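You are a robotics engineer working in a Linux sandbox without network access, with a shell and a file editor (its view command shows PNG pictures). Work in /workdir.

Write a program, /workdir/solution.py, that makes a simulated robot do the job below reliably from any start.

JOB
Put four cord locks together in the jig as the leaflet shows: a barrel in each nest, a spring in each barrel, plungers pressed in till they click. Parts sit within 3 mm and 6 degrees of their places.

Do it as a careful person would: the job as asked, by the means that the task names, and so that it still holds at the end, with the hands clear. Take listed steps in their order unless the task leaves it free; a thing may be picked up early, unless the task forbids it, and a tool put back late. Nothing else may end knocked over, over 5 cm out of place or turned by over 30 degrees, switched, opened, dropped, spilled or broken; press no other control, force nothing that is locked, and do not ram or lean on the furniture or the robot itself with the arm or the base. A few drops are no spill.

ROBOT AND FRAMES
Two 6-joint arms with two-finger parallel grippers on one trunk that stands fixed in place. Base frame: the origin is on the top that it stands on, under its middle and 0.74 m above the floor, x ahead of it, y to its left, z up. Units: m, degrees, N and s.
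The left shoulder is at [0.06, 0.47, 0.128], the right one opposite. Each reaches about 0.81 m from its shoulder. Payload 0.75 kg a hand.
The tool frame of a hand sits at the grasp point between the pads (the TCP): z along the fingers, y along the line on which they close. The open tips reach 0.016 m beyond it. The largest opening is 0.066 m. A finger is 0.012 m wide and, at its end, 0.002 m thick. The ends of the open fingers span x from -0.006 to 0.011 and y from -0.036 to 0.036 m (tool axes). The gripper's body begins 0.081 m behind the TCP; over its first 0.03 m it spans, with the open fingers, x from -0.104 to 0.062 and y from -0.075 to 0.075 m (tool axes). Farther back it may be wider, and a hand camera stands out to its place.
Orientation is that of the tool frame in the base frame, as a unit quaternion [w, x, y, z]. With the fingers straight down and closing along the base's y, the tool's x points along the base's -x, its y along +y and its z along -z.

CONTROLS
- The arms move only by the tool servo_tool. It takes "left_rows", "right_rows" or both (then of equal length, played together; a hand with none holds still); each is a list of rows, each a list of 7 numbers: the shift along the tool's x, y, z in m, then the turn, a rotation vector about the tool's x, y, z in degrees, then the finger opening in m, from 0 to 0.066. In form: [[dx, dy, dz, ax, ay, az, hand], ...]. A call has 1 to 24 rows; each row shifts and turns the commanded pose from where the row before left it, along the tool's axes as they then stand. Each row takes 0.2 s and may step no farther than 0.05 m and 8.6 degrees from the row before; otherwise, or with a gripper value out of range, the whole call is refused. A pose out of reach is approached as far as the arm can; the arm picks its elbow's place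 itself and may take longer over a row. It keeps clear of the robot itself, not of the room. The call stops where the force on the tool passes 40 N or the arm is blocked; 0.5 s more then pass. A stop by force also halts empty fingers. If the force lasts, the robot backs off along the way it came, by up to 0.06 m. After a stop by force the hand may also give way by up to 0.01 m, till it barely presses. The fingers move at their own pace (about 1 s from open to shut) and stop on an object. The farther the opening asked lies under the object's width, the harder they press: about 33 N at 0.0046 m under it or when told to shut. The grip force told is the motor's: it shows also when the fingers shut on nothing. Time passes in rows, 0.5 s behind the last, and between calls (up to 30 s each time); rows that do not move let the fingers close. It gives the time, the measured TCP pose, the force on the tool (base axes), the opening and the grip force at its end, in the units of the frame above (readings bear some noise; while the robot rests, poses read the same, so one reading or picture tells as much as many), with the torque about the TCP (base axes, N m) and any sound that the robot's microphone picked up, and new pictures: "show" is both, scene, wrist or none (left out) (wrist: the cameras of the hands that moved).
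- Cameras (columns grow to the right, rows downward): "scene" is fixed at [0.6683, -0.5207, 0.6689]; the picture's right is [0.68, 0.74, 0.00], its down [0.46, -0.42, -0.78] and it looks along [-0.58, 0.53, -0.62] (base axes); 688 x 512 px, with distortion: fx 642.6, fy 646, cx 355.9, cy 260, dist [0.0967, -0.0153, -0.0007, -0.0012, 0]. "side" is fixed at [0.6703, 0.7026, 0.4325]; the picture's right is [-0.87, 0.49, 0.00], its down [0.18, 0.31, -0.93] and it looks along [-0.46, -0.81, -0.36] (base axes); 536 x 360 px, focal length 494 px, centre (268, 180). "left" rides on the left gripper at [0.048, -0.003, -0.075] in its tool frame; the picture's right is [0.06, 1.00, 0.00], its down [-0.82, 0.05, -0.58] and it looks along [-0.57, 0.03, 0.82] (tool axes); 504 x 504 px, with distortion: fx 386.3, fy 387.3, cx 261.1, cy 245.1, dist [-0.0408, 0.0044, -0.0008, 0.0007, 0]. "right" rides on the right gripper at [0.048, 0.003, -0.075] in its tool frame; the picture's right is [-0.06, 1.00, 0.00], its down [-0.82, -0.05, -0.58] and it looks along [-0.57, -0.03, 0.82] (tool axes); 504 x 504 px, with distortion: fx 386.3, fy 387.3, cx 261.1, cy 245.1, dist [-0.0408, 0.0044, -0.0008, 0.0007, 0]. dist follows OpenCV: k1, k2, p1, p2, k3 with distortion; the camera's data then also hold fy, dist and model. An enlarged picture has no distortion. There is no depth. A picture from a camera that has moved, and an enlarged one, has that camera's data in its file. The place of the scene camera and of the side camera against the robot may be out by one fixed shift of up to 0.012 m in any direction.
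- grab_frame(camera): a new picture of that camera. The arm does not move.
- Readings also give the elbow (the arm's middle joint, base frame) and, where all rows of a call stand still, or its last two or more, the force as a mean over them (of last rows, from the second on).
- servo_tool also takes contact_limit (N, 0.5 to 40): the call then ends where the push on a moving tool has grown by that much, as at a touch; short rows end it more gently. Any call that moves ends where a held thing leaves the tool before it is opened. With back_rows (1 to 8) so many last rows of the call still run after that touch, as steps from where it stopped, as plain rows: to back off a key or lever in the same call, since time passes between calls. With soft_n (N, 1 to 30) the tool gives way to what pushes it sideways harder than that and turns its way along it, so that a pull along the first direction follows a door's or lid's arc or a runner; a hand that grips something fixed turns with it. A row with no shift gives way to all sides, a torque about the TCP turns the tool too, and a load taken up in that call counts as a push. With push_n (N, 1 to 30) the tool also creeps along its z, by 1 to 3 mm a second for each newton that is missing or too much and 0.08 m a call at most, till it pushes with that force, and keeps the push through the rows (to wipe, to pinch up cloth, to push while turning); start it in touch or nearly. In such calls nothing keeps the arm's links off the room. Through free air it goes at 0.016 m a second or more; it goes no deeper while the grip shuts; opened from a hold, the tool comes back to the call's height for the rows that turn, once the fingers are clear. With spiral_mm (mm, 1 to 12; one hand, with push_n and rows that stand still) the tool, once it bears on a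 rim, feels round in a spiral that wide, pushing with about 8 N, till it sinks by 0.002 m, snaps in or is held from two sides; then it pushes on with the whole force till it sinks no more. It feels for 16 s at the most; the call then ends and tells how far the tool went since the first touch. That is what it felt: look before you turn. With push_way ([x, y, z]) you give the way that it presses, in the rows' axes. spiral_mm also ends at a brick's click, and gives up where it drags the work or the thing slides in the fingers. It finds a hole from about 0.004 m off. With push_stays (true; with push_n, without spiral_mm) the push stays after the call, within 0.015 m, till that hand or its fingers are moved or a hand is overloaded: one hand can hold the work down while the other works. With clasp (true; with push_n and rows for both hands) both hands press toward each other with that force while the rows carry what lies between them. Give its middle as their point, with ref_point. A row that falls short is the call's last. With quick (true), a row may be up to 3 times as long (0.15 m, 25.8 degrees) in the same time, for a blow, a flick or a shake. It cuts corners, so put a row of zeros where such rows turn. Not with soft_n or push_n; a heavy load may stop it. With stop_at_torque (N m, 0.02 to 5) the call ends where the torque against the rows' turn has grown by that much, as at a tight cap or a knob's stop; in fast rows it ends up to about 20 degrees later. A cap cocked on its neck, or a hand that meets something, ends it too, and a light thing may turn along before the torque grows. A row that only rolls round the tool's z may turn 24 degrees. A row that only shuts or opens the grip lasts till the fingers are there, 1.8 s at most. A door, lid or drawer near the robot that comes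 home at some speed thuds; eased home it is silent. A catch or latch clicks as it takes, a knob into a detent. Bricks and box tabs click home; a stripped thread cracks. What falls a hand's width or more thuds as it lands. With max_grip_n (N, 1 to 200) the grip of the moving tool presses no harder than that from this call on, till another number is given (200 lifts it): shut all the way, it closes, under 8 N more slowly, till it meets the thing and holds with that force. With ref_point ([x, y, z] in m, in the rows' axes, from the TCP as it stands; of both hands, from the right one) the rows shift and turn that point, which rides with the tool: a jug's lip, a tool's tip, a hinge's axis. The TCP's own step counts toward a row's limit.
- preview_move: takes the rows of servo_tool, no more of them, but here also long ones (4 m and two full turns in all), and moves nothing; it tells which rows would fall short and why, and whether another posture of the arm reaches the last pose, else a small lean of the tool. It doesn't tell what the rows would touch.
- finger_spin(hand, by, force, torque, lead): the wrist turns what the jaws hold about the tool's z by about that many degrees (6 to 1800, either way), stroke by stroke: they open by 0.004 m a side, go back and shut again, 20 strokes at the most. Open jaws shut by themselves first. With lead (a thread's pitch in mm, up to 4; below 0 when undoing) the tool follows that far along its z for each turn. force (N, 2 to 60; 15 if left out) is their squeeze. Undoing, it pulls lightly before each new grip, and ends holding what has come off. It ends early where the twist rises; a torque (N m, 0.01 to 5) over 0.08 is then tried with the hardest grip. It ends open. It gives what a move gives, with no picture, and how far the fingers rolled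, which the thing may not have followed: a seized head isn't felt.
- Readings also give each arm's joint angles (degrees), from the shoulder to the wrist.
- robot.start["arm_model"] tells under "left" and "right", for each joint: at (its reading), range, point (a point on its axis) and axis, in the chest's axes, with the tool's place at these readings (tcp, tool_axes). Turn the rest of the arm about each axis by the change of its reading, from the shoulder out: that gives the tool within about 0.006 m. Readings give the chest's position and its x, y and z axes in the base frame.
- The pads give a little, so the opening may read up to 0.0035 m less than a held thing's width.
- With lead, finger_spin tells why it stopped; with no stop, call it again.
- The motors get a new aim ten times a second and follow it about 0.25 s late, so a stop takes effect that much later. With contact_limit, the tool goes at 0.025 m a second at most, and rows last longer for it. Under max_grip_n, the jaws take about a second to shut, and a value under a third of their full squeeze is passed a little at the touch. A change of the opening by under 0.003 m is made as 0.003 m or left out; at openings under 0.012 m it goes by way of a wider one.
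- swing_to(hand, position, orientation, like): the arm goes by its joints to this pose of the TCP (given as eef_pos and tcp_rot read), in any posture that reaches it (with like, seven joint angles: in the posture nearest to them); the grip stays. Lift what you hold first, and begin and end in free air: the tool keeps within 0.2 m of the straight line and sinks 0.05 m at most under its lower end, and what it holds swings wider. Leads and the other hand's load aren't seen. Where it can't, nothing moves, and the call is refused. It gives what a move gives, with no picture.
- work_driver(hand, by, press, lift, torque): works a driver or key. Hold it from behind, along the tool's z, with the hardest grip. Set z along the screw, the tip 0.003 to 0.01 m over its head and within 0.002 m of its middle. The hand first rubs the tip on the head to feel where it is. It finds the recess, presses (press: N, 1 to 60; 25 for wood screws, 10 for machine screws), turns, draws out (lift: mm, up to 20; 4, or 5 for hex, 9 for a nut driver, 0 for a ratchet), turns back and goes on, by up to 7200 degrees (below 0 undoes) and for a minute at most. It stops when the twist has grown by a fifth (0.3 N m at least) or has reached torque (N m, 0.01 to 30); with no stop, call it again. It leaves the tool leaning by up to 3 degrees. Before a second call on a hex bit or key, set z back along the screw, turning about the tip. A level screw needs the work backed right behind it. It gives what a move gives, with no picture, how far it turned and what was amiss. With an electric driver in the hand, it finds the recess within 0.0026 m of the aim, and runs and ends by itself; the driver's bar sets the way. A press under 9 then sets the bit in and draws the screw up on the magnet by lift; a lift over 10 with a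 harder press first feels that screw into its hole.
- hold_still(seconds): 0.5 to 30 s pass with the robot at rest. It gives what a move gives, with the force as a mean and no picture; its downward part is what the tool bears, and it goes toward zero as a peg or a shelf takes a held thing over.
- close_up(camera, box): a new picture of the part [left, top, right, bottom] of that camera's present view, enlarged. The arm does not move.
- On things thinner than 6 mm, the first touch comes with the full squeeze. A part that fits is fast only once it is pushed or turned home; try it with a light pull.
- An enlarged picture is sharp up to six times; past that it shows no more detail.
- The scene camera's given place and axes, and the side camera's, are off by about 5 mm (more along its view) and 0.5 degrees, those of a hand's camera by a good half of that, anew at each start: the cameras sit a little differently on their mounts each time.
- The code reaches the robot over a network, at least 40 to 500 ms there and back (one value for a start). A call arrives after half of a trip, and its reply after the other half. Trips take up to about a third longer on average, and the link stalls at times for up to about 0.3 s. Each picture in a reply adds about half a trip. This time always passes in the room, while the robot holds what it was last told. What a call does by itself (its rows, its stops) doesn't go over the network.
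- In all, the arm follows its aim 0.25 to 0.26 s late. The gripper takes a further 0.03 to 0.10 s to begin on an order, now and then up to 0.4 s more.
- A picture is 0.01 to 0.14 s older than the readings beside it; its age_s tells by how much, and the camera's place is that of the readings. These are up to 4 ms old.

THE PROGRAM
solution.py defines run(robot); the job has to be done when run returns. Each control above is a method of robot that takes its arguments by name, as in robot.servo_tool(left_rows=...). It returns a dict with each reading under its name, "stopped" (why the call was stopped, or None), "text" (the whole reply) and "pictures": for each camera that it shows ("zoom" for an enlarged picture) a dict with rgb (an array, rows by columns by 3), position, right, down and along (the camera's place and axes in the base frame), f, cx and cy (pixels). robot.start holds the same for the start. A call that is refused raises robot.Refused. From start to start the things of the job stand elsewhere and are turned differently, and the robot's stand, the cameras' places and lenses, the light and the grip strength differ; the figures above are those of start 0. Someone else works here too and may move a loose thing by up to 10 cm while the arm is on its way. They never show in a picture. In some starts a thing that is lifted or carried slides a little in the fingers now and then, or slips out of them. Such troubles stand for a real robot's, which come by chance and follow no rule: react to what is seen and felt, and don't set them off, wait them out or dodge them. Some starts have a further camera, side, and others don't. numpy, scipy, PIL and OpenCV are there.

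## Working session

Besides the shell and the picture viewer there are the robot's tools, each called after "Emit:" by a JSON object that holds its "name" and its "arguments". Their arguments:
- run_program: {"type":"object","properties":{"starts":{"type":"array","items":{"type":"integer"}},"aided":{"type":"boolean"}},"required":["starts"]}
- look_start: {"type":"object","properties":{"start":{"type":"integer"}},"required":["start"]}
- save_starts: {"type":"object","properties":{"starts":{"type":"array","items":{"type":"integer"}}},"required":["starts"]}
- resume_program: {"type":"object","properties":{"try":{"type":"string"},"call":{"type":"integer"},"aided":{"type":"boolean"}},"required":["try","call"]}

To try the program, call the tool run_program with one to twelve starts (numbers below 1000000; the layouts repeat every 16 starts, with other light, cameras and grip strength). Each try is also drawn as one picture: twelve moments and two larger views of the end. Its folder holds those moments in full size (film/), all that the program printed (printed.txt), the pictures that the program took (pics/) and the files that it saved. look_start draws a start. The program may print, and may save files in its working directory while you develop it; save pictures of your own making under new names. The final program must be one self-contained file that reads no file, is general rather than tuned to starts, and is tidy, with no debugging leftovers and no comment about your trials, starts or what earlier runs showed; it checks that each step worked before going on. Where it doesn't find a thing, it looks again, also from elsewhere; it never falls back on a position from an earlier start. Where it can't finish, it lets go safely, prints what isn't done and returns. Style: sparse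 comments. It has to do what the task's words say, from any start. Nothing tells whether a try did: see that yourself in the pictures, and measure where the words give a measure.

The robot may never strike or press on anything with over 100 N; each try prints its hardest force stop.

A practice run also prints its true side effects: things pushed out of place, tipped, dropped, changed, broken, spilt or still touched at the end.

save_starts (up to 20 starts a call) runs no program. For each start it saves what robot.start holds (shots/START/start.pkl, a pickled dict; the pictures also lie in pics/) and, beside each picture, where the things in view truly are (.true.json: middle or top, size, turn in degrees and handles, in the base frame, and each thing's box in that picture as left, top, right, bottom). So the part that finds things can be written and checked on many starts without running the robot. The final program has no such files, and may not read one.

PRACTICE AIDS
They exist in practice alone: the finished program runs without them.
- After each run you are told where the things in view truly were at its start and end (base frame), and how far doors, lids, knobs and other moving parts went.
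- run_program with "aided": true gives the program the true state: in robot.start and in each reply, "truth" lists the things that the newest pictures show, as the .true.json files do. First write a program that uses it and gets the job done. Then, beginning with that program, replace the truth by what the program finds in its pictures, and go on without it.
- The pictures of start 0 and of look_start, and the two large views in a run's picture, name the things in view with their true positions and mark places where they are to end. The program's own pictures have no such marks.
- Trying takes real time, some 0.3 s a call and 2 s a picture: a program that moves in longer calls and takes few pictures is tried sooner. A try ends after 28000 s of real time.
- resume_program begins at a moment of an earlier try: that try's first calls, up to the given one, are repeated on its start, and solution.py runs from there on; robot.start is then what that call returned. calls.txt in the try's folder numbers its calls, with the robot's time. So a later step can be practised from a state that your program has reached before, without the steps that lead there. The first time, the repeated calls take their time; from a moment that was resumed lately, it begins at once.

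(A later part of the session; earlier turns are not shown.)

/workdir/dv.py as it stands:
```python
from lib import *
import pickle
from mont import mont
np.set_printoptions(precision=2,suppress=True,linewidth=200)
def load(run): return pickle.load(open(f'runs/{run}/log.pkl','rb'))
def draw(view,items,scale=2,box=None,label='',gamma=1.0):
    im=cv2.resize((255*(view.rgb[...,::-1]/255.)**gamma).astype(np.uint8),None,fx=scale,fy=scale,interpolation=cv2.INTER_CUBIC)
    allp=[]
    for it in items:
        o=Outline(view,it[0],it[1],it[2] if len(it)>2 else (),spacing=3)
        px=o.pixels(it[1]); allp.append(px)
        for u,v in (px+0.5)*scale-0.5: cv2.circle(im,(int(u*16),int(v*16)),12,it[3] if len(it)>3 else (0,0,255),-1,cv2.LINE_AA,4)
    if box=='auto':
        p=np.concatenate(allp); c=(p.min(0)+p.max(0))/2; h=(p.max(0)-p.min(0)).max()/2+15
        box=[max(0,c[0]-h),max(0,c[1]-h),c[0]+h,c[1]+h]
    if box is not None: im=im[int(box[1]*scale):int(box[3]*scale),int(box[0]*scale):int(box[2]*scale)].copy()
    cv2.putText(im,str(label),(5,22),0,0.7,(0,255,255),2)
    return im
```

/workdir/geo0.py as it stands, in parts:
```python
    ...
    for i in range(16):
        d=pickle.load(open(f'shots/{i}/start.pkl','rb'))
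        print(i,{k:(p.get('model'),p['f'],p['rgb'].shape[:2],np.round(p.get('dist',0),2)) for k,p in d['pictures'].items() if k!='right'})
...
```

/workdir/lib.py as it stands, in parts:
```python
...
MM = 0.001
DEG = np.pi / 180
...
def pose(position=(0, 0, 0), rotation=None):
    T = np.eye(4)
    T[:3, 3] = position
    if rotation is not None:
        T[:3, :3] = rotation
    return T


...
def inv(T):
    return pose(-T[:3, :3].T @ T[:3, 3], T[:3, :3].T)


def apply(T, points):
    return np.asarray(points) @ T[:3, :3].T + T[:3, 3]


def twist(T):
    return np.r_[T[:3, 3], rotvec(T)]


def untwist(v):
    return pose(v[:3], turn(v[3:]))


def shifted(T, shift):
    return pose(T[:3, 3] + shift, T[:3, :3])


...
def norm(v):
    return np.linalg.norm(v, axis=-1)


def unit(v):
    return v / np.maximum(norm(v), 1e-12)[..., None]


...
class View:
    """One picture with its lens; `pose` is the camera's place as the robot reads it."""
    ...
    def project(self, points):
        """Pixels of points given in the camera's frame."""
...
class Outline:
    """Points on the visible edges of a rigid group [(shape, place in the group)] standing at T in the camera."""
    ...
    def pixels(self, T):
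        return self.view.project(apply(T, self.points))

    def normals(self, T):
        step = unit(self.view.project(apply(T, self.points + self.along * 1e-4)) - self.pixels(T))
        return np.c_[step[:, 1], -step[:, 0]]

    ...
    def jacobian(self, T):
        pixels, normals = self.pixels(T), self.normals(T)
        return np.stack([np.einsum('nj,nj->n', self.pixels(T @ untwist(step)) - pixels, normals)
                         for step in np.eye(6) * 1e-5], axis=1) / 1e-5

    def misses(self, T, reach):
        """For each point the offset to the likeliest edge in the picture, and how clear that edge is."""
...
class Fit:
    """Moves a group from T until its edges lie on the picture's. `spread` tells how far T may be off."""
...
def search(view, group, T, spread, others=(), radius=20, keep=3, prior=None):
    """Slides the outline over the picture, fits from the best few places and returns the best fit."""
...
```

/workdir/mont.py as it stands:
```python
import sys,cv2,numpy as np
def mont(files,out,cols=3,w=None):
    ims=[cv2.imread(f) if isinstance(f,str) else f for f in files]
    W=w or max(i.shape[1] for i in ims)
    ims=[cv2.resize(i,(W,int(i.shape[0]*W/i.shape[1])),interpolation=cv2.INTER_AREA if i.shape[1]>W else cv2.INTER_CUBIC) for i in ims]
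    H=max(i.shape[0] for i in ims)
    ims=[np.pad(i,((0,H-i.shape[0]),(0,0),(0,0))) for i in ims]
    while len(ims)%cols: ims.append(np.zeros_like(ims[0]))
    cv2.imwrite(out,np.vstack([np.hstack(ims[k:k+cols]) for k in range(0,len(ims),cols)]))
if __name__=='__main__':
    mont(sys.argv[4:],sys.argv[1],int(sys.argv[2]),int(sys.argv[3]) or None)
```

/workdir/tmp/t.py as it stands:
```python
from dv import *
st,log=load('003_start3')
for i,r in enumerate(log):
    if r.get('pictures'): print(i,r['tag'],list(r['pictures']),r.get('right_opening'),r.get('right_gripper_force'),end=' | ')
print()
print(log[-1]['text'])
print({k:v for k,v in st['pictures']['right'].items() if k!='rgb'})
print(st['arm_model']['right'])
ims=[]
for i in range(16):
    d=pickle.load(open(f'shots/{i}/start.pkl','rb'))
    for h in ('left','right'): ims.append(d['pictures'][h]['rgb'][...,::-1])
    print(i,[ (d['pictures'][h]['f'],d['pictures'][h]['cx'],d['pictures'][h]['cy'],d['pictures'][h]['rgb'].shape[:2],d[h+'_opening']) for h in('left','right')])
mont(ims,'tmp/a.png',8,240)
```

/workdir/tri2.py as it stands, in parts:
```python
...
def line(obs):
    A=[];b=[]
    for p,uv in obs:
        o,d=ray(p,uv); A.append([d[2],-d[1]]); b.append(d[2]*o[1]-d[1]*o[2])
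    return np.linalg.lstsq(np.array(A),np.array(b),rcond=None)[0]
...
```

```bash
cd /workdir && sed -i "s/^st,log=load('003_start3')/log=load('003_start3'); st=pickle.load(open('shots\/3\/start.pkl','rb')); print(type(log),type(log[0]),[k for k in log[0]])/" tmp/t.py && ./py tmp/t.py
```

```text
<class 'list'> <class 'dict'> ['stopped', 'text', 'time_s', 'left_eef_pos', 'left_tcp_rot', 'left_ft_force', 'left_wrist_torque', 'left_opening', 'left_gripper_force', 'left_joint angles', 'left_elbow', 'right_eef_pos', 'right_tcp_rot', 'right_ft_force', 'right_wrist_torque', 'right_opening', 'right_gripper_force', 'right_joint angles', 'right_elbow', "right joints allow a turn about the tool's z of", 'chest position', 'chest axes', 'truth', 'pictures']Traceback (most recent call last):
  File "/workdir/tmp/t.py", line 4, in <module>
    if r.get('pictures'): print(i,r['tag'],list(r['pictures']),r.get('right_opening'),r.get('right_gripper_force'),end=' | ')
                                  ~^^^^^^^
KeyError: 'tag'
```

```bash
cd /workdir && sed -i "s/r\['tag'\],//" tmp/t.py && ./py tmp/t.py
```

```text
<class 'list'> <class 'dict'> ['stopped', 'text', 'time_s', 'left_eef_pos', 'left_tcp_rot', 'left_ft_force', 'left_wrist_torque', 'left_opening', 'left_gripper_force', 'left_joint angles', 'left_elbow', 'right_eef_pos', 'right_tcp_rot', 'right_ft_force', 'right_wrist_torque', 'right_opening', 'right_gripper_force', 'right_joint angles', 'right_elbow', "right joints allow a turn about the tool's z of", 'chest position', 'chest axes', 'truth', 'pictures']
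0 ['right'] 0.04 0.1 | 1 ['right'] 0.04 0.1 | 2 ['scene', 'right'] 0.04 0.1 | 53 ['right'] 0.04 0.1 | 54 ['right'] 0.0 25.1 | 55 ['right'] 0.0 26.0 | 56 ['right'] 0.024 0.0 | 
time_s: 60.8
left_eef_pos: [0.3512, 0.0439, 0.215]
left_tcp_rot: [-0.003, 0.0, 1.0, 0.007]
left_ft_force: [-0.4, -0.3, -1.0]
left_mean force: [-0.43, 0.74, -0.44]
left_wrist_torque: [-0.04, -0.03, -0.01]
left_opening: 0.066
left_gripper_force: 0.0
left_joint angles: [55.7, 38.1, 0.0, 34.9, 0.0, 107.9, 55.6]
left_elbow: [0.191, 0.2781, 0.327]
right_eef_pos: [0.1266, -0.0311, 0.0654]
right_tcp_rot: [0.005, 0.002, 1.0, -0.003]
right_ft_force: [0.2, -1.2, 0.0]
right_mean force: [0.07, 0.16, -0.41]
right_wrist_torque: [0.25, 0.07, -0.04]
right_opening: 0.024
right_gripper_force: 0.0
right_joint angles: [81.7, 22.3, 0.0, 90.8, -0.6, 67.2, 82.0]
right_elbow: [0.085, -0.3032, 0.3829]
right joints allow a turn about the tool's z of: [90.0, -250.0]
chest position: [-0.0001, -0.0001, 0.1279]
chest axes: [[1.0, 0.0, 0.0], [0.0, 1.0, 0.0], [0.0, 0.0, 1.0]]
{'position': array([ 0.28, -0.26,  0.33]), 'right': array([ 0.06,  1.  , -0.01]), 'down': array([ 0.82, -0.05,  0.57]), 'along': array([ 0.57, -0.04, -0.82]), 'f': 386.3, 'cx': 261.1, 'cy': 245.1, 'fy': 387.3, 'dist': array([-0.04,  0.  , -0.  ,  0.  ,  0.  ]), 'model': 'radial', 'age_s': 0.115}
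{'at': [37.97, -3.75, 0.0, 89.54, 0.11, 94.82, 38.23], 'range': [[-175.0, 175.0], [-104.0, 70.0], [0.0, 0.0], [2.0, 178.0], [-175.0, 175.0], [-105.0, 126.0], [-175.0, 175.0]], 'point': [[0.06, -0.47, -0.048], [0.06, -0.47, 0.0], [0.06, -0.47, 0.0], [0.0914, -0.4455, 0.3033], [0.2486, -0.3228, 0.318], [0.3272, -0.2614, 0.3254], [0.3262, -0.262, 0.2206]], 'axis': [[0.0, 0.0, 1.0], [-0.6153, 0.7883, 0.0], [0.0, 0.0, 0.0], [-0.6153, 0.7883, 0.0], [0.7862, 0.6136, 0.0735], [-0.6154, 0.7882, 0.0018], [-0.0094, -0.005, -0.9999]], 'slides': [False, False, False, False, False, False, False], 'tcp': [0.3254, -0.2625, 0.1256], 'tool_axes': [[-0.9999, 0.0052, 0.0086], [0.0052, 1.0, -0.0051], [-0.0086, -0.0051, -1.0]]}
0 [(386.3, 261.1, 245.1, (504, 504), 0.066), (386.3, 261.1, 245.1, (504, 504), 0.066)]
1 [(386.3, 261.1, 245.1, (504, 504), 0.066), (386.3, 261.1, 245.1, (504, 504), 0.066)]
2 [(386.3, 261.1, 245.1, (504, 504), 0.0659), (386.3, 261.1, 245.1, (504, 504), 0.0659)]
3 [(386.3, 261.1, 245.1, (504, 504), 0.066), (386.3, 261.1, 245.1, (504, 504), 0.066)]
4 [(386.3, 261.1, 245.1, (504, 504), 0.0659), (386.3, 261.1, 245.1, (504, 504), 0.0659)]
5 [(386.3, 261.1, 245.1, (504, 504), 0.0661), (386.3, 261.1, 245.1, (504, 504), 0.0661)]
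6 [(386.3, 261.1, 245.1, (504, 504), 0.0659), (386.3, 261.1, 245.1, (504, 504), 0.0659)]
7 [(386.3, 261.1, 245.1, (504, 504), 0.066), (386.3, 261.1, 245.1, (504, 504), 0.066)]
8 [(386.3, 261.1, 245.1, (504, 504), 0.0661), (386.3, 261.1, 245.1, (504, 504), 0.0661)]
9 [(386.3, 261.1, 245.1, (504, 504), 0.0659), (386.3, 261.1, 245.1, (504, 504), 0.0659)]
10 [(386.3, 261.1, 245.1, (504, 504), 0.066), (386.3, 261.1, 245.1, (504, 504), 0.066)]
11 [(386.3, 261.1, 245.1, (504, 504), 0.0661), (386.3, 261.1, 245.1, (504, 504), 0.0661)]
12 [(386.3, 261.1, 245.1, (504, 504), 0.0659), (386.3, 261.1, 245.1, (504, 504), 0.0659)]
13 [(386.3, 261.1, 245.1, (504, 504), 0.066), (386.3, 261.1, 245.1, (504, 504), 0.066)]
14 [(386.3, 261.1, 245.1, (504, 504), 0.0661), (386.3, 261.1, 245.1, (504, 504), 0.0661)]
15 [(386.3, 261.1, 245.1, (504, 504), 0.0659), (386.3, 261.1, 245.1, (504, 504), 0.0659)]
```

View /workdir/tmp/a.png

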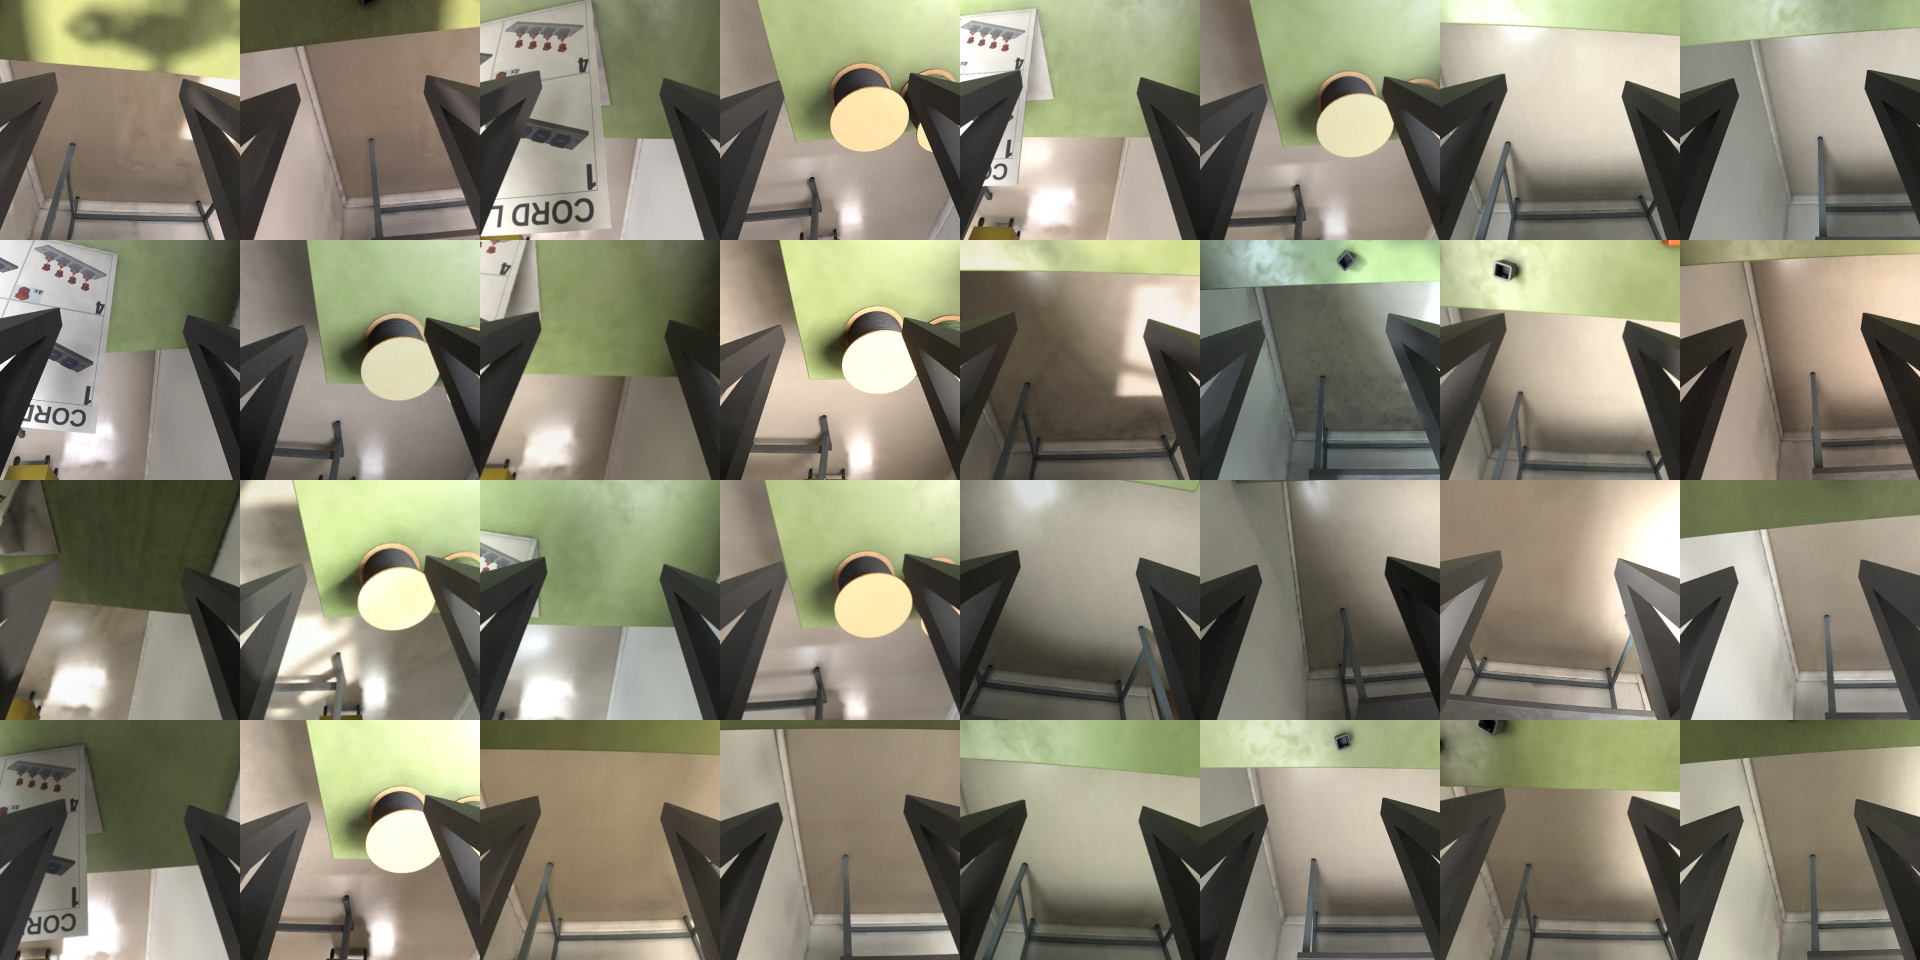

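```bash
cd /workdir && cat > tmp/t.py <<'E'
from dv import *
log=load('003_start3'); st=pickle.load(open('shots/3/start.pkl','rb'))
def crop(p,box,s=5,g=0.55):
    im=(255*(p['rgb'][box[1]:box[3],box[0]:box[2],::-1]/255.)**g).astype(np.uint8)
    im=cv2.resize(im,None,fx=s,fy=s,interpolation=cv2.INTER_CUBIC)
    for x in range((box[0]//20+1)*20,box[2],20): cv2.putText(im,str(x),(int((x-box[0]+.5)*s),14),0,0.45,(0,0,255),1); cv2.line(im,(int((x-box[0]+.5)*s),0),(int((x-box[0]+.5)*s),20),(0,0,255))
    for y in range((box[1]//20+1)*20,box[3],20): cv2.putText(im,str(y),(0,int((y-box[1]+.5)*s)),0,0.45,(0,0,255),1); cv2.line(im,(0,int((y-box[1]+.5)*s)),(30,int((y-box[1]+.5)*s)),(0,0,255))
    return im
ims=[crop(p,(60,130,460,280),4) for p in (st['pictures']['right'],log[53]['pictures']['right'],log[56]['pictures']['right'])]
mont(ims,'tmp/a.png',1)
E
./py tmp/t.py
```

```text
(no output)
```

View /workdir/tmp/a.png

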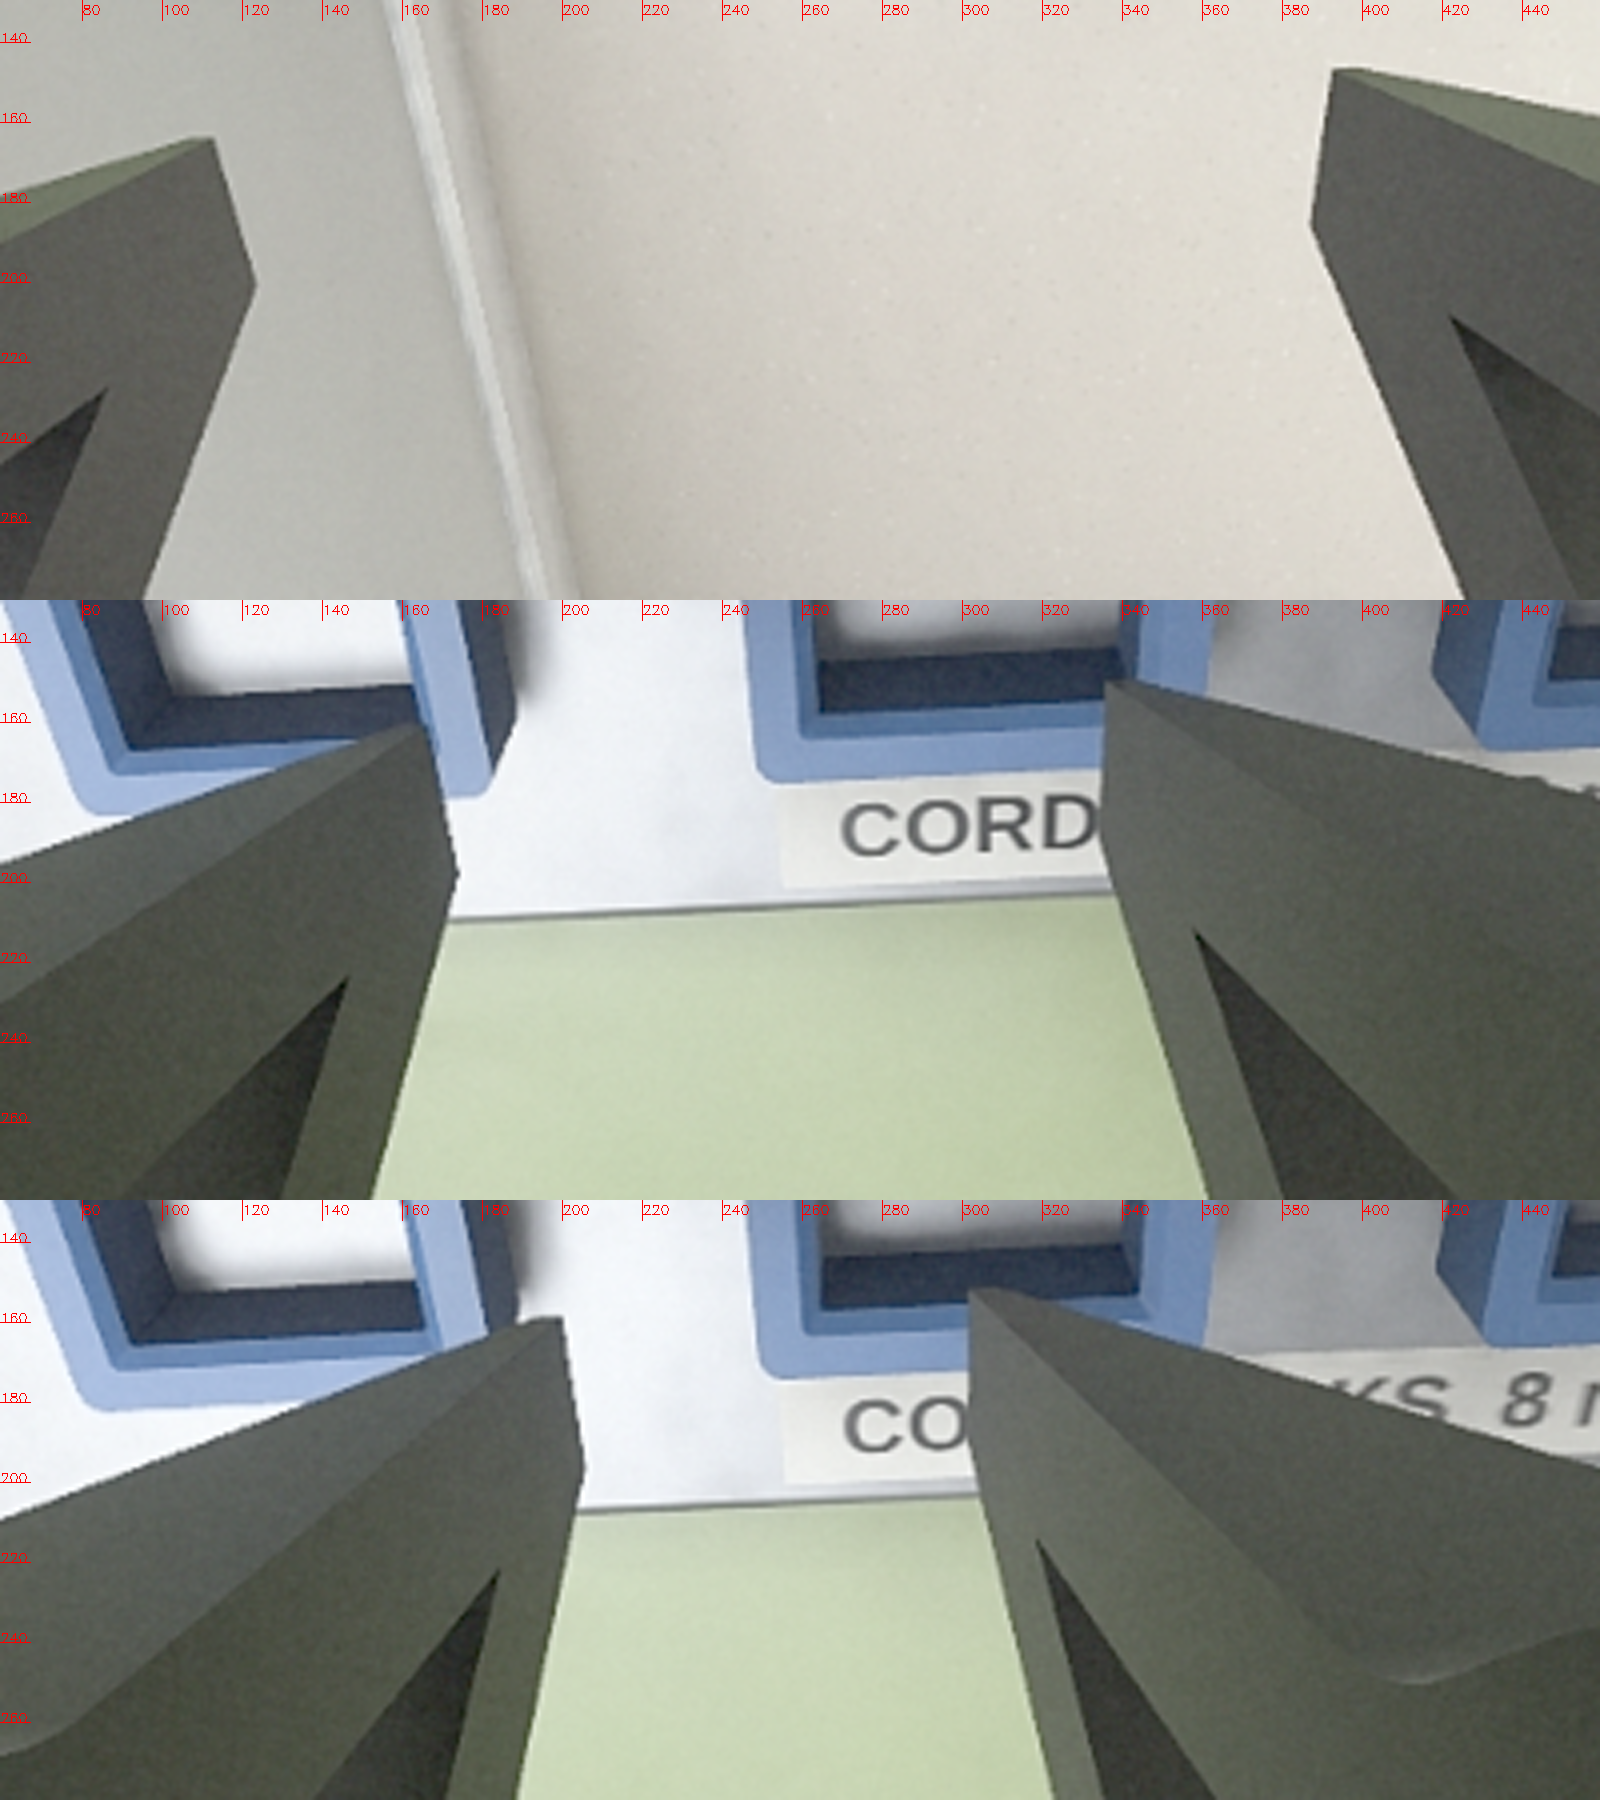

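```bash
cd /workdir && cat > fitfing.py <<'E'
from dv import *
from scipy.optimize import least_squares
def rp(r,h):
    q=r[h+'_tcp_rot']; return pose(r[h+'_eef_pos'],Rotation.from_quat([*q[1:],q[0]]).as_matrix())
class Wire:
    def __init__(s,lines):
        s.start,s.end=lines[:,0],lines[:,1]; s.vertices=lines.reshape(-1,3)
    def edges(s,eye): return np.arange(len(s.start))
    def hides(s,points,eye): return np.zeros(len(points),bool)
def make(p,op):
    xa,xb,za,zb,t,xc,yc,xd=p
    L=np.array([[(xa,t,za),(xc,yc,-14)],[(xa,0,za),(xb,0,zb)],[(xb,0,zb),(xd,0,-24)]])*MM+[0,op/2,0]
    return [(Wire(np.r_[L,L*[1,-1,1]]),np.eye(4))]
items=[]
for i in range(16):
    d=pickle.load(open(f'shots/{i}/start.pkl','rb'))
    for h in('left','right'):
        v=View(d['pictures'][h]); M=inv(v.pose)@rp(d,h); items.append(dict(n=f'{i}{h[0]}',v=v,M=M,T=M,op=.066,key=(i,h)))
log=load('003_start3')
for k in (53,56):
    r=log[k]; v=View(r['pictures']['right']); M=inv(v.pose)@rp(r,'right'); items.append(dict(n=f'3r{k}',v=v,M=M,T=M,op=r['right_opening'],key=(3,'right')))
print(twist(inv(items[0]['M'])),twist(inv(items[1]['M'])))
p=np.array([7,-2.5,16,16,1.5,17,22,-14.])
SP=np.r_[[.003]*3,[.3*DEG]*3]
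for it in range(8):
    rowsA=[];rowsb=[]
    keys=sorted({x['key'] for x in items}); n=len(p)+6*len(keys)
    for x in items:
        G=make(p,x['op'])
        if it in(0,2,4):
            F=search(x['v'],G,x['M'],SP*[1,1,1,3,3,3],radius=25); F=Fit(x['v'],G,F.T,SP*[1,1,1,3,3,3],prior=x['M'],reaches=(14,10,6,4,3)); x['T']=F.T; x['s']=F.support
    for x in items:
        x['T']=[y for y in items if y['key']==x['key']][0]['T']
        G=make(p,x['op']); reach=8 if it<3 else 4 if it<6 else 2
        o=Outline(x['v'],G,x['T'],spacing=3); miss,clear=o.misses(x['T'],reach)
        W=G[0][0]; e=o.edge; sh=norm(o.points-W.start[e])/norm(W.end[e]-W.start[e]); nn=o.normals(x['T']); px=o.pixels(x['T'])
        A=np.zeros((len(miss),n))
        for j in range(len(p)):
            q=p.copy();q[j]+=.01;W2=make(q,x['op'])[0][0]
            A[:,j]=((x['v'].project(apply(x['T'],W2.start[e]+sh[:,None]*(W2.end[e]-W2.start[e])))-px)*nn).sum(1)/.01
        k=len(p)+6*keys.index(x['key']); A[:,k:k+6]=o.jacobian(x['T'])
        w=np.sqrt(clear/(1+(miss/(0.5*reach))**2)**2)/(0.4*reach); x['rms']=np.sqrt(np.average(miss**2,weights=w**2))
        P=np.zeros((6,n));P[:,k:k+6]=np.diag(1/SP)
        rowsA+=[A*w[:,None],P]; rowsb+=[miss*w,-twist(inv(x['M'])@x['T'])/SP]
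    P=np.zeros((len(p),n));P[:,:len(p)]=np.diag([.1,.1,100,100,.1,.1,.1,.1]); rowsA.append(P);rowsb.append(np.zeros(len(p)))
    s=np.linalg.lstsq(np.vstack(rowsA),np.concatenate(rowsb),rcond=None)[0]; p+=s[:len(p)]
    for x in items: k=len(p)+6*keys.index(x['key']); x['T']=x['T']@untwist(s[k:k+6])
    print(p,np.mean([x['rms'] for x in items]))
E=np.array([twist(inv(x['M'])@x['T'])/np.r_[[MM]*3,[DEG]*3] for x in items]); print(E.mean(0),E.std(0))
for x,e in zip(items,E): print(x['n'],round(x['s'],2),round(x['rms'],2),e)
mont([draw(x['v'],[(make(p,x['op']),x['T'])],1,(0,100,504,400),x['n'],0.6) for x in items[-12:]],'tmp/a.png',3)
E
./py fitfing.py
```

```text
[ 0.05 -0.   -0.07 -0.49 -0.46  1.46] [ 0.05  0.   -0.08 -0.47 -0.5   1.58]
[  9.15  -1.84  16.    16.   -13.27  20.37 -10.22  -9.53] 1.8919139484207501
[  9.36  -2.03  16.    16.   -16.45  20.82 -12.18  -8.91] 1.1838187423571478
[ 10.04  -1.65  16.    16.   -18.76  21.42 -12.75  -8.36] 0.47691313391753914
[ 10.07  -1.63  16.    16.   -19.74  21.38 -11.95  -8.33] 0.3799308784798722
[ 10.29  -1.53  16.    16.   -21.95  21.58 -13.06  -8.23] 0.283288125424819
[ 10.47  -1.54  16.    16.   -24.8   21.66 -13.85  -8.23] 0.3181205761304409
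[ 10.47  -1.54  16.    16.   -25.21  21.69 -14.46  -8.21] 0.22833960941979456
[ 10.51  -1.54  15.99  16.01 -26.18  21.75 -15.19  -8.21] 0.1922398107907181
[ 0.   -1.14 -0.06  0.07  0.01  0.07] [1.95 1.76 3.1  0.28 0.23 0.33]
0l 0.75 0.39 [ 1.48 -2.68  1.48  0.31  0.03  1.66]
0r 0.73 0.08 [ 1.86 -0.63 -5.63  0.43  0.08  0.04]
1l 0.67 0.12 [ 1.35 -1.11  1.19 -0.28  0.2   0.02]
1r 0.56 0.31 [ 0.78 -1.64 -0.03  0.34  0.01 -0.08]
2l 0.71 0.1 [ 0.58 -1.29  4.22  0.04  0.03  0.11]
2r 0.73 0.23 [-1.24 -1.03  0.33  0.45 -0.27  0.12]
3l 0.71 0.09 [-0.13  1.14  2.53 -0.41  0.03 -0.14]
3r 0.38 0.45 [ 1.16 -4.66 -1.67  0.1   0.12 -0.1 ]
4l 0.71 0.16 [ 3.01 -1.2  -0.38 -0.02  0.32 -0.04]
4r 0.67 0.27 [-1.59  0.89 -0.83  0.1  -0.21  0.09]
5l 0.7 0.11 [ 2.06 -0.31 -4.23 -0.33  0.29  0.06]
5r 0.75 0.2 [-0.8  -0.83 -0.65  0.34 -0.18 -0.07]
6l 0.69 0.13 [ 3.21 -2.07 -5.04 -0.15  0.59  0.03]
6r 0.71 0.1 [ 2.25  0.94 -2.77 -0.02  0.18  0.3 ]
7l 0.79 0.24 [ 0.6  -0.33  1.49 -0.19 -0.05  0.2 ]
7r 0.72 0.1 [-1.18 -0.16  2.83  0.22 -0.12  0.27]
8l 0.57 0.2 [-2.3  -1.96 -2.48 -0.01 -0.45  0.1 ]
8r 0.71 0.18 [-0.96  1.13 -0.14  0.16  0.02 -0.28]
9l 0.71 0.11 [-2.57 -0.86  3.16 -0.18 -0.29  0.01]
9r 0.55 0.29 [-1.2   0.16  0.44 -0.03  0.32 -0.06]
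10l 0.72 0.08 [ 1.6  -2.83  3.2   0.06  0.09  0.06]
10r 0.71 0.09 [ 0.81 -1.61 -5.56  0.48  0.23 -0.15]
11l 0.7 0.09 [ 0.88 -4.13  7.24 -0.2  -0.19  0.32]
11r 0.71 0.16 [-1.57 -3.1  -4.57  0.66 -0.02  0.44]
12l 0.7 0.18 [-2.83  1.6  -0.48 -0.19 -0.2  -0.3 ]
12r 0.75 0.18 [-1.28  1.86  3.22 -0.01 -0.15 -0.04]
13l 0.71 0.08 [-0.64 -1.96 -2.02  0.06  0.07 -0.24]
13r 0.71 0.06 [ 1.22 -0.23 -3.51  0.24  0.17  0.07]
14l 0.72 0.1 [-3.17 -0.75  3.88 -0.08 -0.34 -0.11]
14r 0.71 0.11 [-3.84 -0.28  2.88  0.27 -0.21  0.2 ]
15l 0.76 0.2 [ 2.86  1.19 -1.06 -0.61  0.44 -0.22]
15r 0.71 0.16 [-3.71 -3.19  4.01  0.56 -0.33  0.11]
3r53 0.47 0.6 [ 1.68 -4.39 -1.47  0.08  0.07 -0.04]
3r56 0.51 0.61 [ 1.65 -4.35 -1.55  0.15  0.1  -0.09]
```

View /workdir/tmp/a.png

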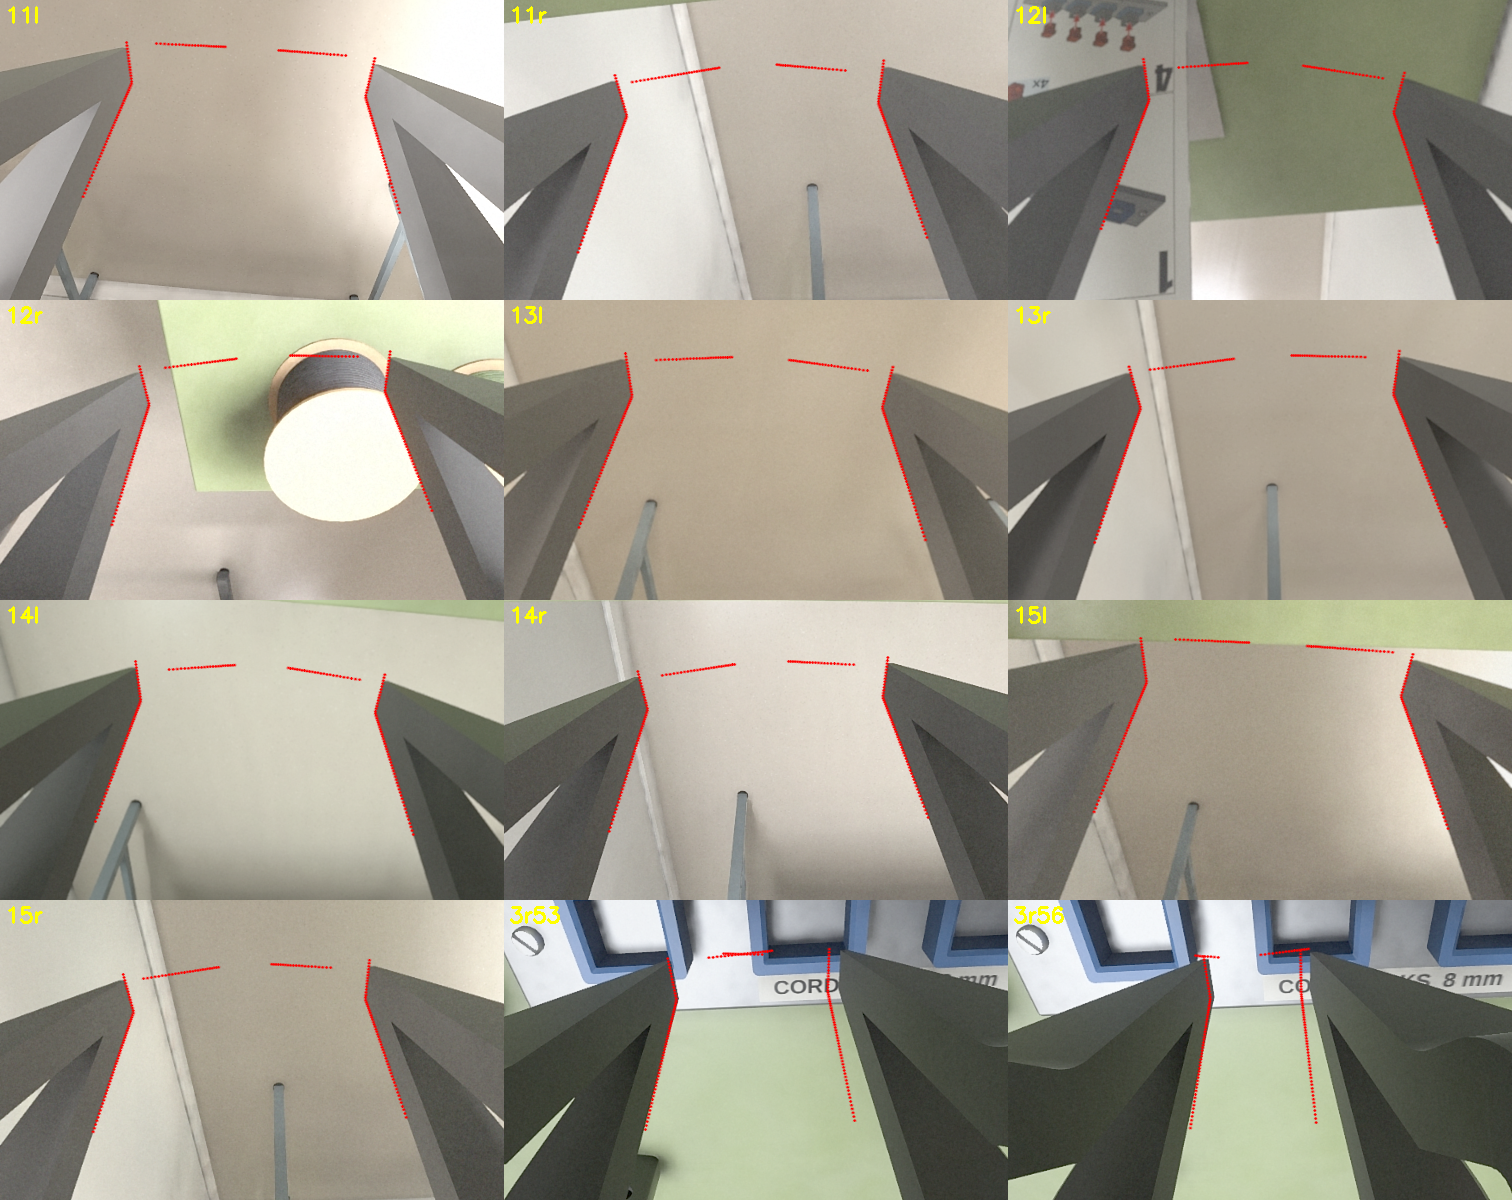

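```bash
cd /workdir && python3 - <<'E'
s=open('fitfing.py').read()
s=s.replace("SP=np.r_[[.003]*3,[.3*DEG]*3]","""SP=np.r_[[.003]*3,[.3*DEG]*3]
H={.066:[(112.5,164.5),(392.5,147),(123,200),(387,186),(107,164),(398,146.5),(60,177),(460,159),(95,280),(425,280)],
 .04:[(165.5,160.5),(336,149.5),(173.5,198),(335,189),(160,160.5),(342,149.5),(60,195),(460,179),(152,280),(361,280)],
 .024:[(199.5,159),(302,152),(205.5,197),(302.5,190),(193,159),(308,151.5),(60,209),(460,196.5),(188,280),(323,280)]}
x3=items[7]
def res(z):
    q=z[:8]; T=x3['M']@untwist(z[8:]); r=[z[8:]/SP,(q[2:4]-16)*.3]
    for op,P in H.items():
        W=make(q,op)[0][0]; a=x3['v'].project(apply(T,W.start)); b=x3['v'].project(apply(T,W.end)); P=np.array(P)
        for side,k in((0,3),(1,0)):
            r+=[a[k+1]-P[side],b[k+1]-P[2+side],a[k]-P[4+side]]
            for j,pt in((k,P[6+side]),(k+2,P[8+side])):
                u=unit(b[j]-a[j]); d=pt-a[j]; r.append([u[0]*d[1]-u[1]*d[0]])
    return np.concatenate(r)
s=least_squares(res,np.r_[p,np.zeros(6)]); print(s.x[:8],s.x[8:11]*1000,np.abs(s.fun).max()); p=s.x[:8].copy()
""")
s=s.replace("F=search(x['v'],G,x['M'],SP*[1,1,1,3,3,3],radius=25); F=Fit(x['v'],G,F.T,SP*[1,1,1,3,3,3],prior=x['M'],reaches=(14,10,6,4,3));","F=max((search(x['v'],G,shifted(x['M'],x['M'][:3,3]*k),SP,radius=25,prior=x['M'],keep=1) for k in (-.08,-.04,0,.04,.08)),key=lambda f:f.support);")
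open('fitfing.py','w').write(s)
E
./py fitfing.py
```

```text
[ 0.05 -0.   -0.07 -0.49 -0.46  1.46] [ 0.05  0.   -0.08 -0.47 -0.5   1.58]
[12.68  2.76 13.59 13.44  1.4  18.9  11.62 -2.54] [-0.   -2.58 -4.14] 6.51342047905556
[ 8.96 -1.12 13.59 13.44  1.21 14.98 11.53 -7.31] 0.670543519770921
[ 8.94 -1.16 13.59 13.44  1.12 14.94 11.53 -7.43] 0.3533396951094275
[ 8.94 -1.22 13.59 13.44  0.96 14.92 11.44 -7.5 ] 0.30315617788695637
[ 8.77 -1.23 13.59 13.44  1.52 14.98 11.18 -7.49] 0.26550006838668566
[ 8.79 -1.23 13.58 13.44  1.46 15.01 11.05 -7.5 ] 0.2305206348372042
[ 8.77 -1.23 13.58 13.44  1.52 14.99 11.11 -7.49] 0.21810554516541894
[ 8.56 -1.24 13.58 13.45  2.25 15.11 10.68 -7.48] 0.17883290336928911
[ 8.53 -1.24 13.58 13.45  2.38 15.13 10.62 -7.48] 0.15719214237074824
[ 0.   -0.91  1.79  0.11  0.01  0.05] [2.38 1.52 3.52 0.28 0.2  0.24]
0l 0.97 0.13 [ 0.69 -3.36  1.35  0.43  0.17  0.02]
0r 0.97 0.12 [ 1.55 -0.66 -3.09  0.41 -0.06  0.03]
1l 0.94 0.11 [ 1.06 -1.09  3.69 -0.27  0.31  0.04]
1r 0.94 0.19 [ 2.89  0.15 -1.82  0.31  0.11  0.  ]
2l 0.98 0.11 [ 0.27 -1.26  6.67  0.09  0.17  0.22]
2r 0.94 0.18 [-1.57 -1.07  2.78  0.39 -0.1   0.07]
3l 0.97 0.11 [-0.47  1.15  4.91 -0.4   0.1  -0.15]
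3r 0.91 0.29 [ 3.81 -2.6  -3.76  0.25 -0.01 -0.2 ]
4l 0.95 0.14 [ 2.77 -1.21  2.24 -0.02  0.34 -0.07]
4r 0.97 0.13 [-1.91  0.85  1.72  0.07 -0.24 -0.02]
5l 0.91 0.18 [ 1.8  -0.3  -1.63 -0.34  0.24  0.04]
5r 0.97 0.09 [-1.18 -0.8   1.71  0.37 -0.14  0.06]
6l 0.84 0.21 [ 2.99 -2.   -2.33 -0.06  0.44  0.21]
6r 0.98 0.1 [ 2.    0.94 -0.14 -0.03  0.19  0.3 ]
7l 0.97 0.13 [ 0.21 -0.32  3.85 -0.18 -0.15  0.2 ]
7r 0.97 0.13 [-1.55 -0.14  5.17  0.25  0.    0.4 ]
8l 0.77 0.23 [-2.67 -1.92 -0.16  0.07 -0.26  0.26]
8r 0.94 0.14 [-1.32  1.12  2.23  0.14  0.01 -0.31]
9l 0.95 0.15 [-2.96 -0.86  5.47 -0.17 -0.18 -0.01]
9r 0.82 0.2 [-1.22  0.27  3.01  0.26 -0.18 -0.22]
10l 0.99 0.07 [ 1.29 -2.78  5.69  0.14  0.11  0.24]
10r 0.98 0.11 [ 0.5  -1.63 -3.03  0.47  0.08 -0.14]
11l 0.96 0.14 [ 0.55 -4.06  9.67 -0.1   0.05  0.57]
11r 0.91 0.13 [-1.93 -3.07 -2.09  0.74 -0.17  0.68]
12l 0.91 0.15 [-3.22  1.57  1.89 -0.21 -0.13 -0.49]
12r 0.97 0.14 [-1.67  1.86  5.55 -0.02 -0.16 -0.06]
13l 0.99 0.06 [-0.97 -1.94  0.45  0.08  0.01 -0.21]
13r 0.99 0.08 [ 0.91 -0.24 -1.01  0.23  0.1   0.08]
14l 0.93 0.19 [-3.62 -0.74  5.98 -0.07 -0.34 -0.09]
14r 0.96 0.12 [-4.21 -0.27  5.27  0.29 -0.11  0.29]
15l 0.94 0.12 [ 2.67  1.26  1.61 -0.53  0.53 -0.1 ]
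15r 0.9 0.19 [-4.14 -3.17  6.31  0.56 -0.24  0.3 ]
3r53 0.63 0.35 [ 4.33 -2.33 -3.56  0.23 -0.06 -0.14]
3r56 0.53 0.43 [ 4.31 -2.29 -3.64  0.3  -0.04 -0.18]
```

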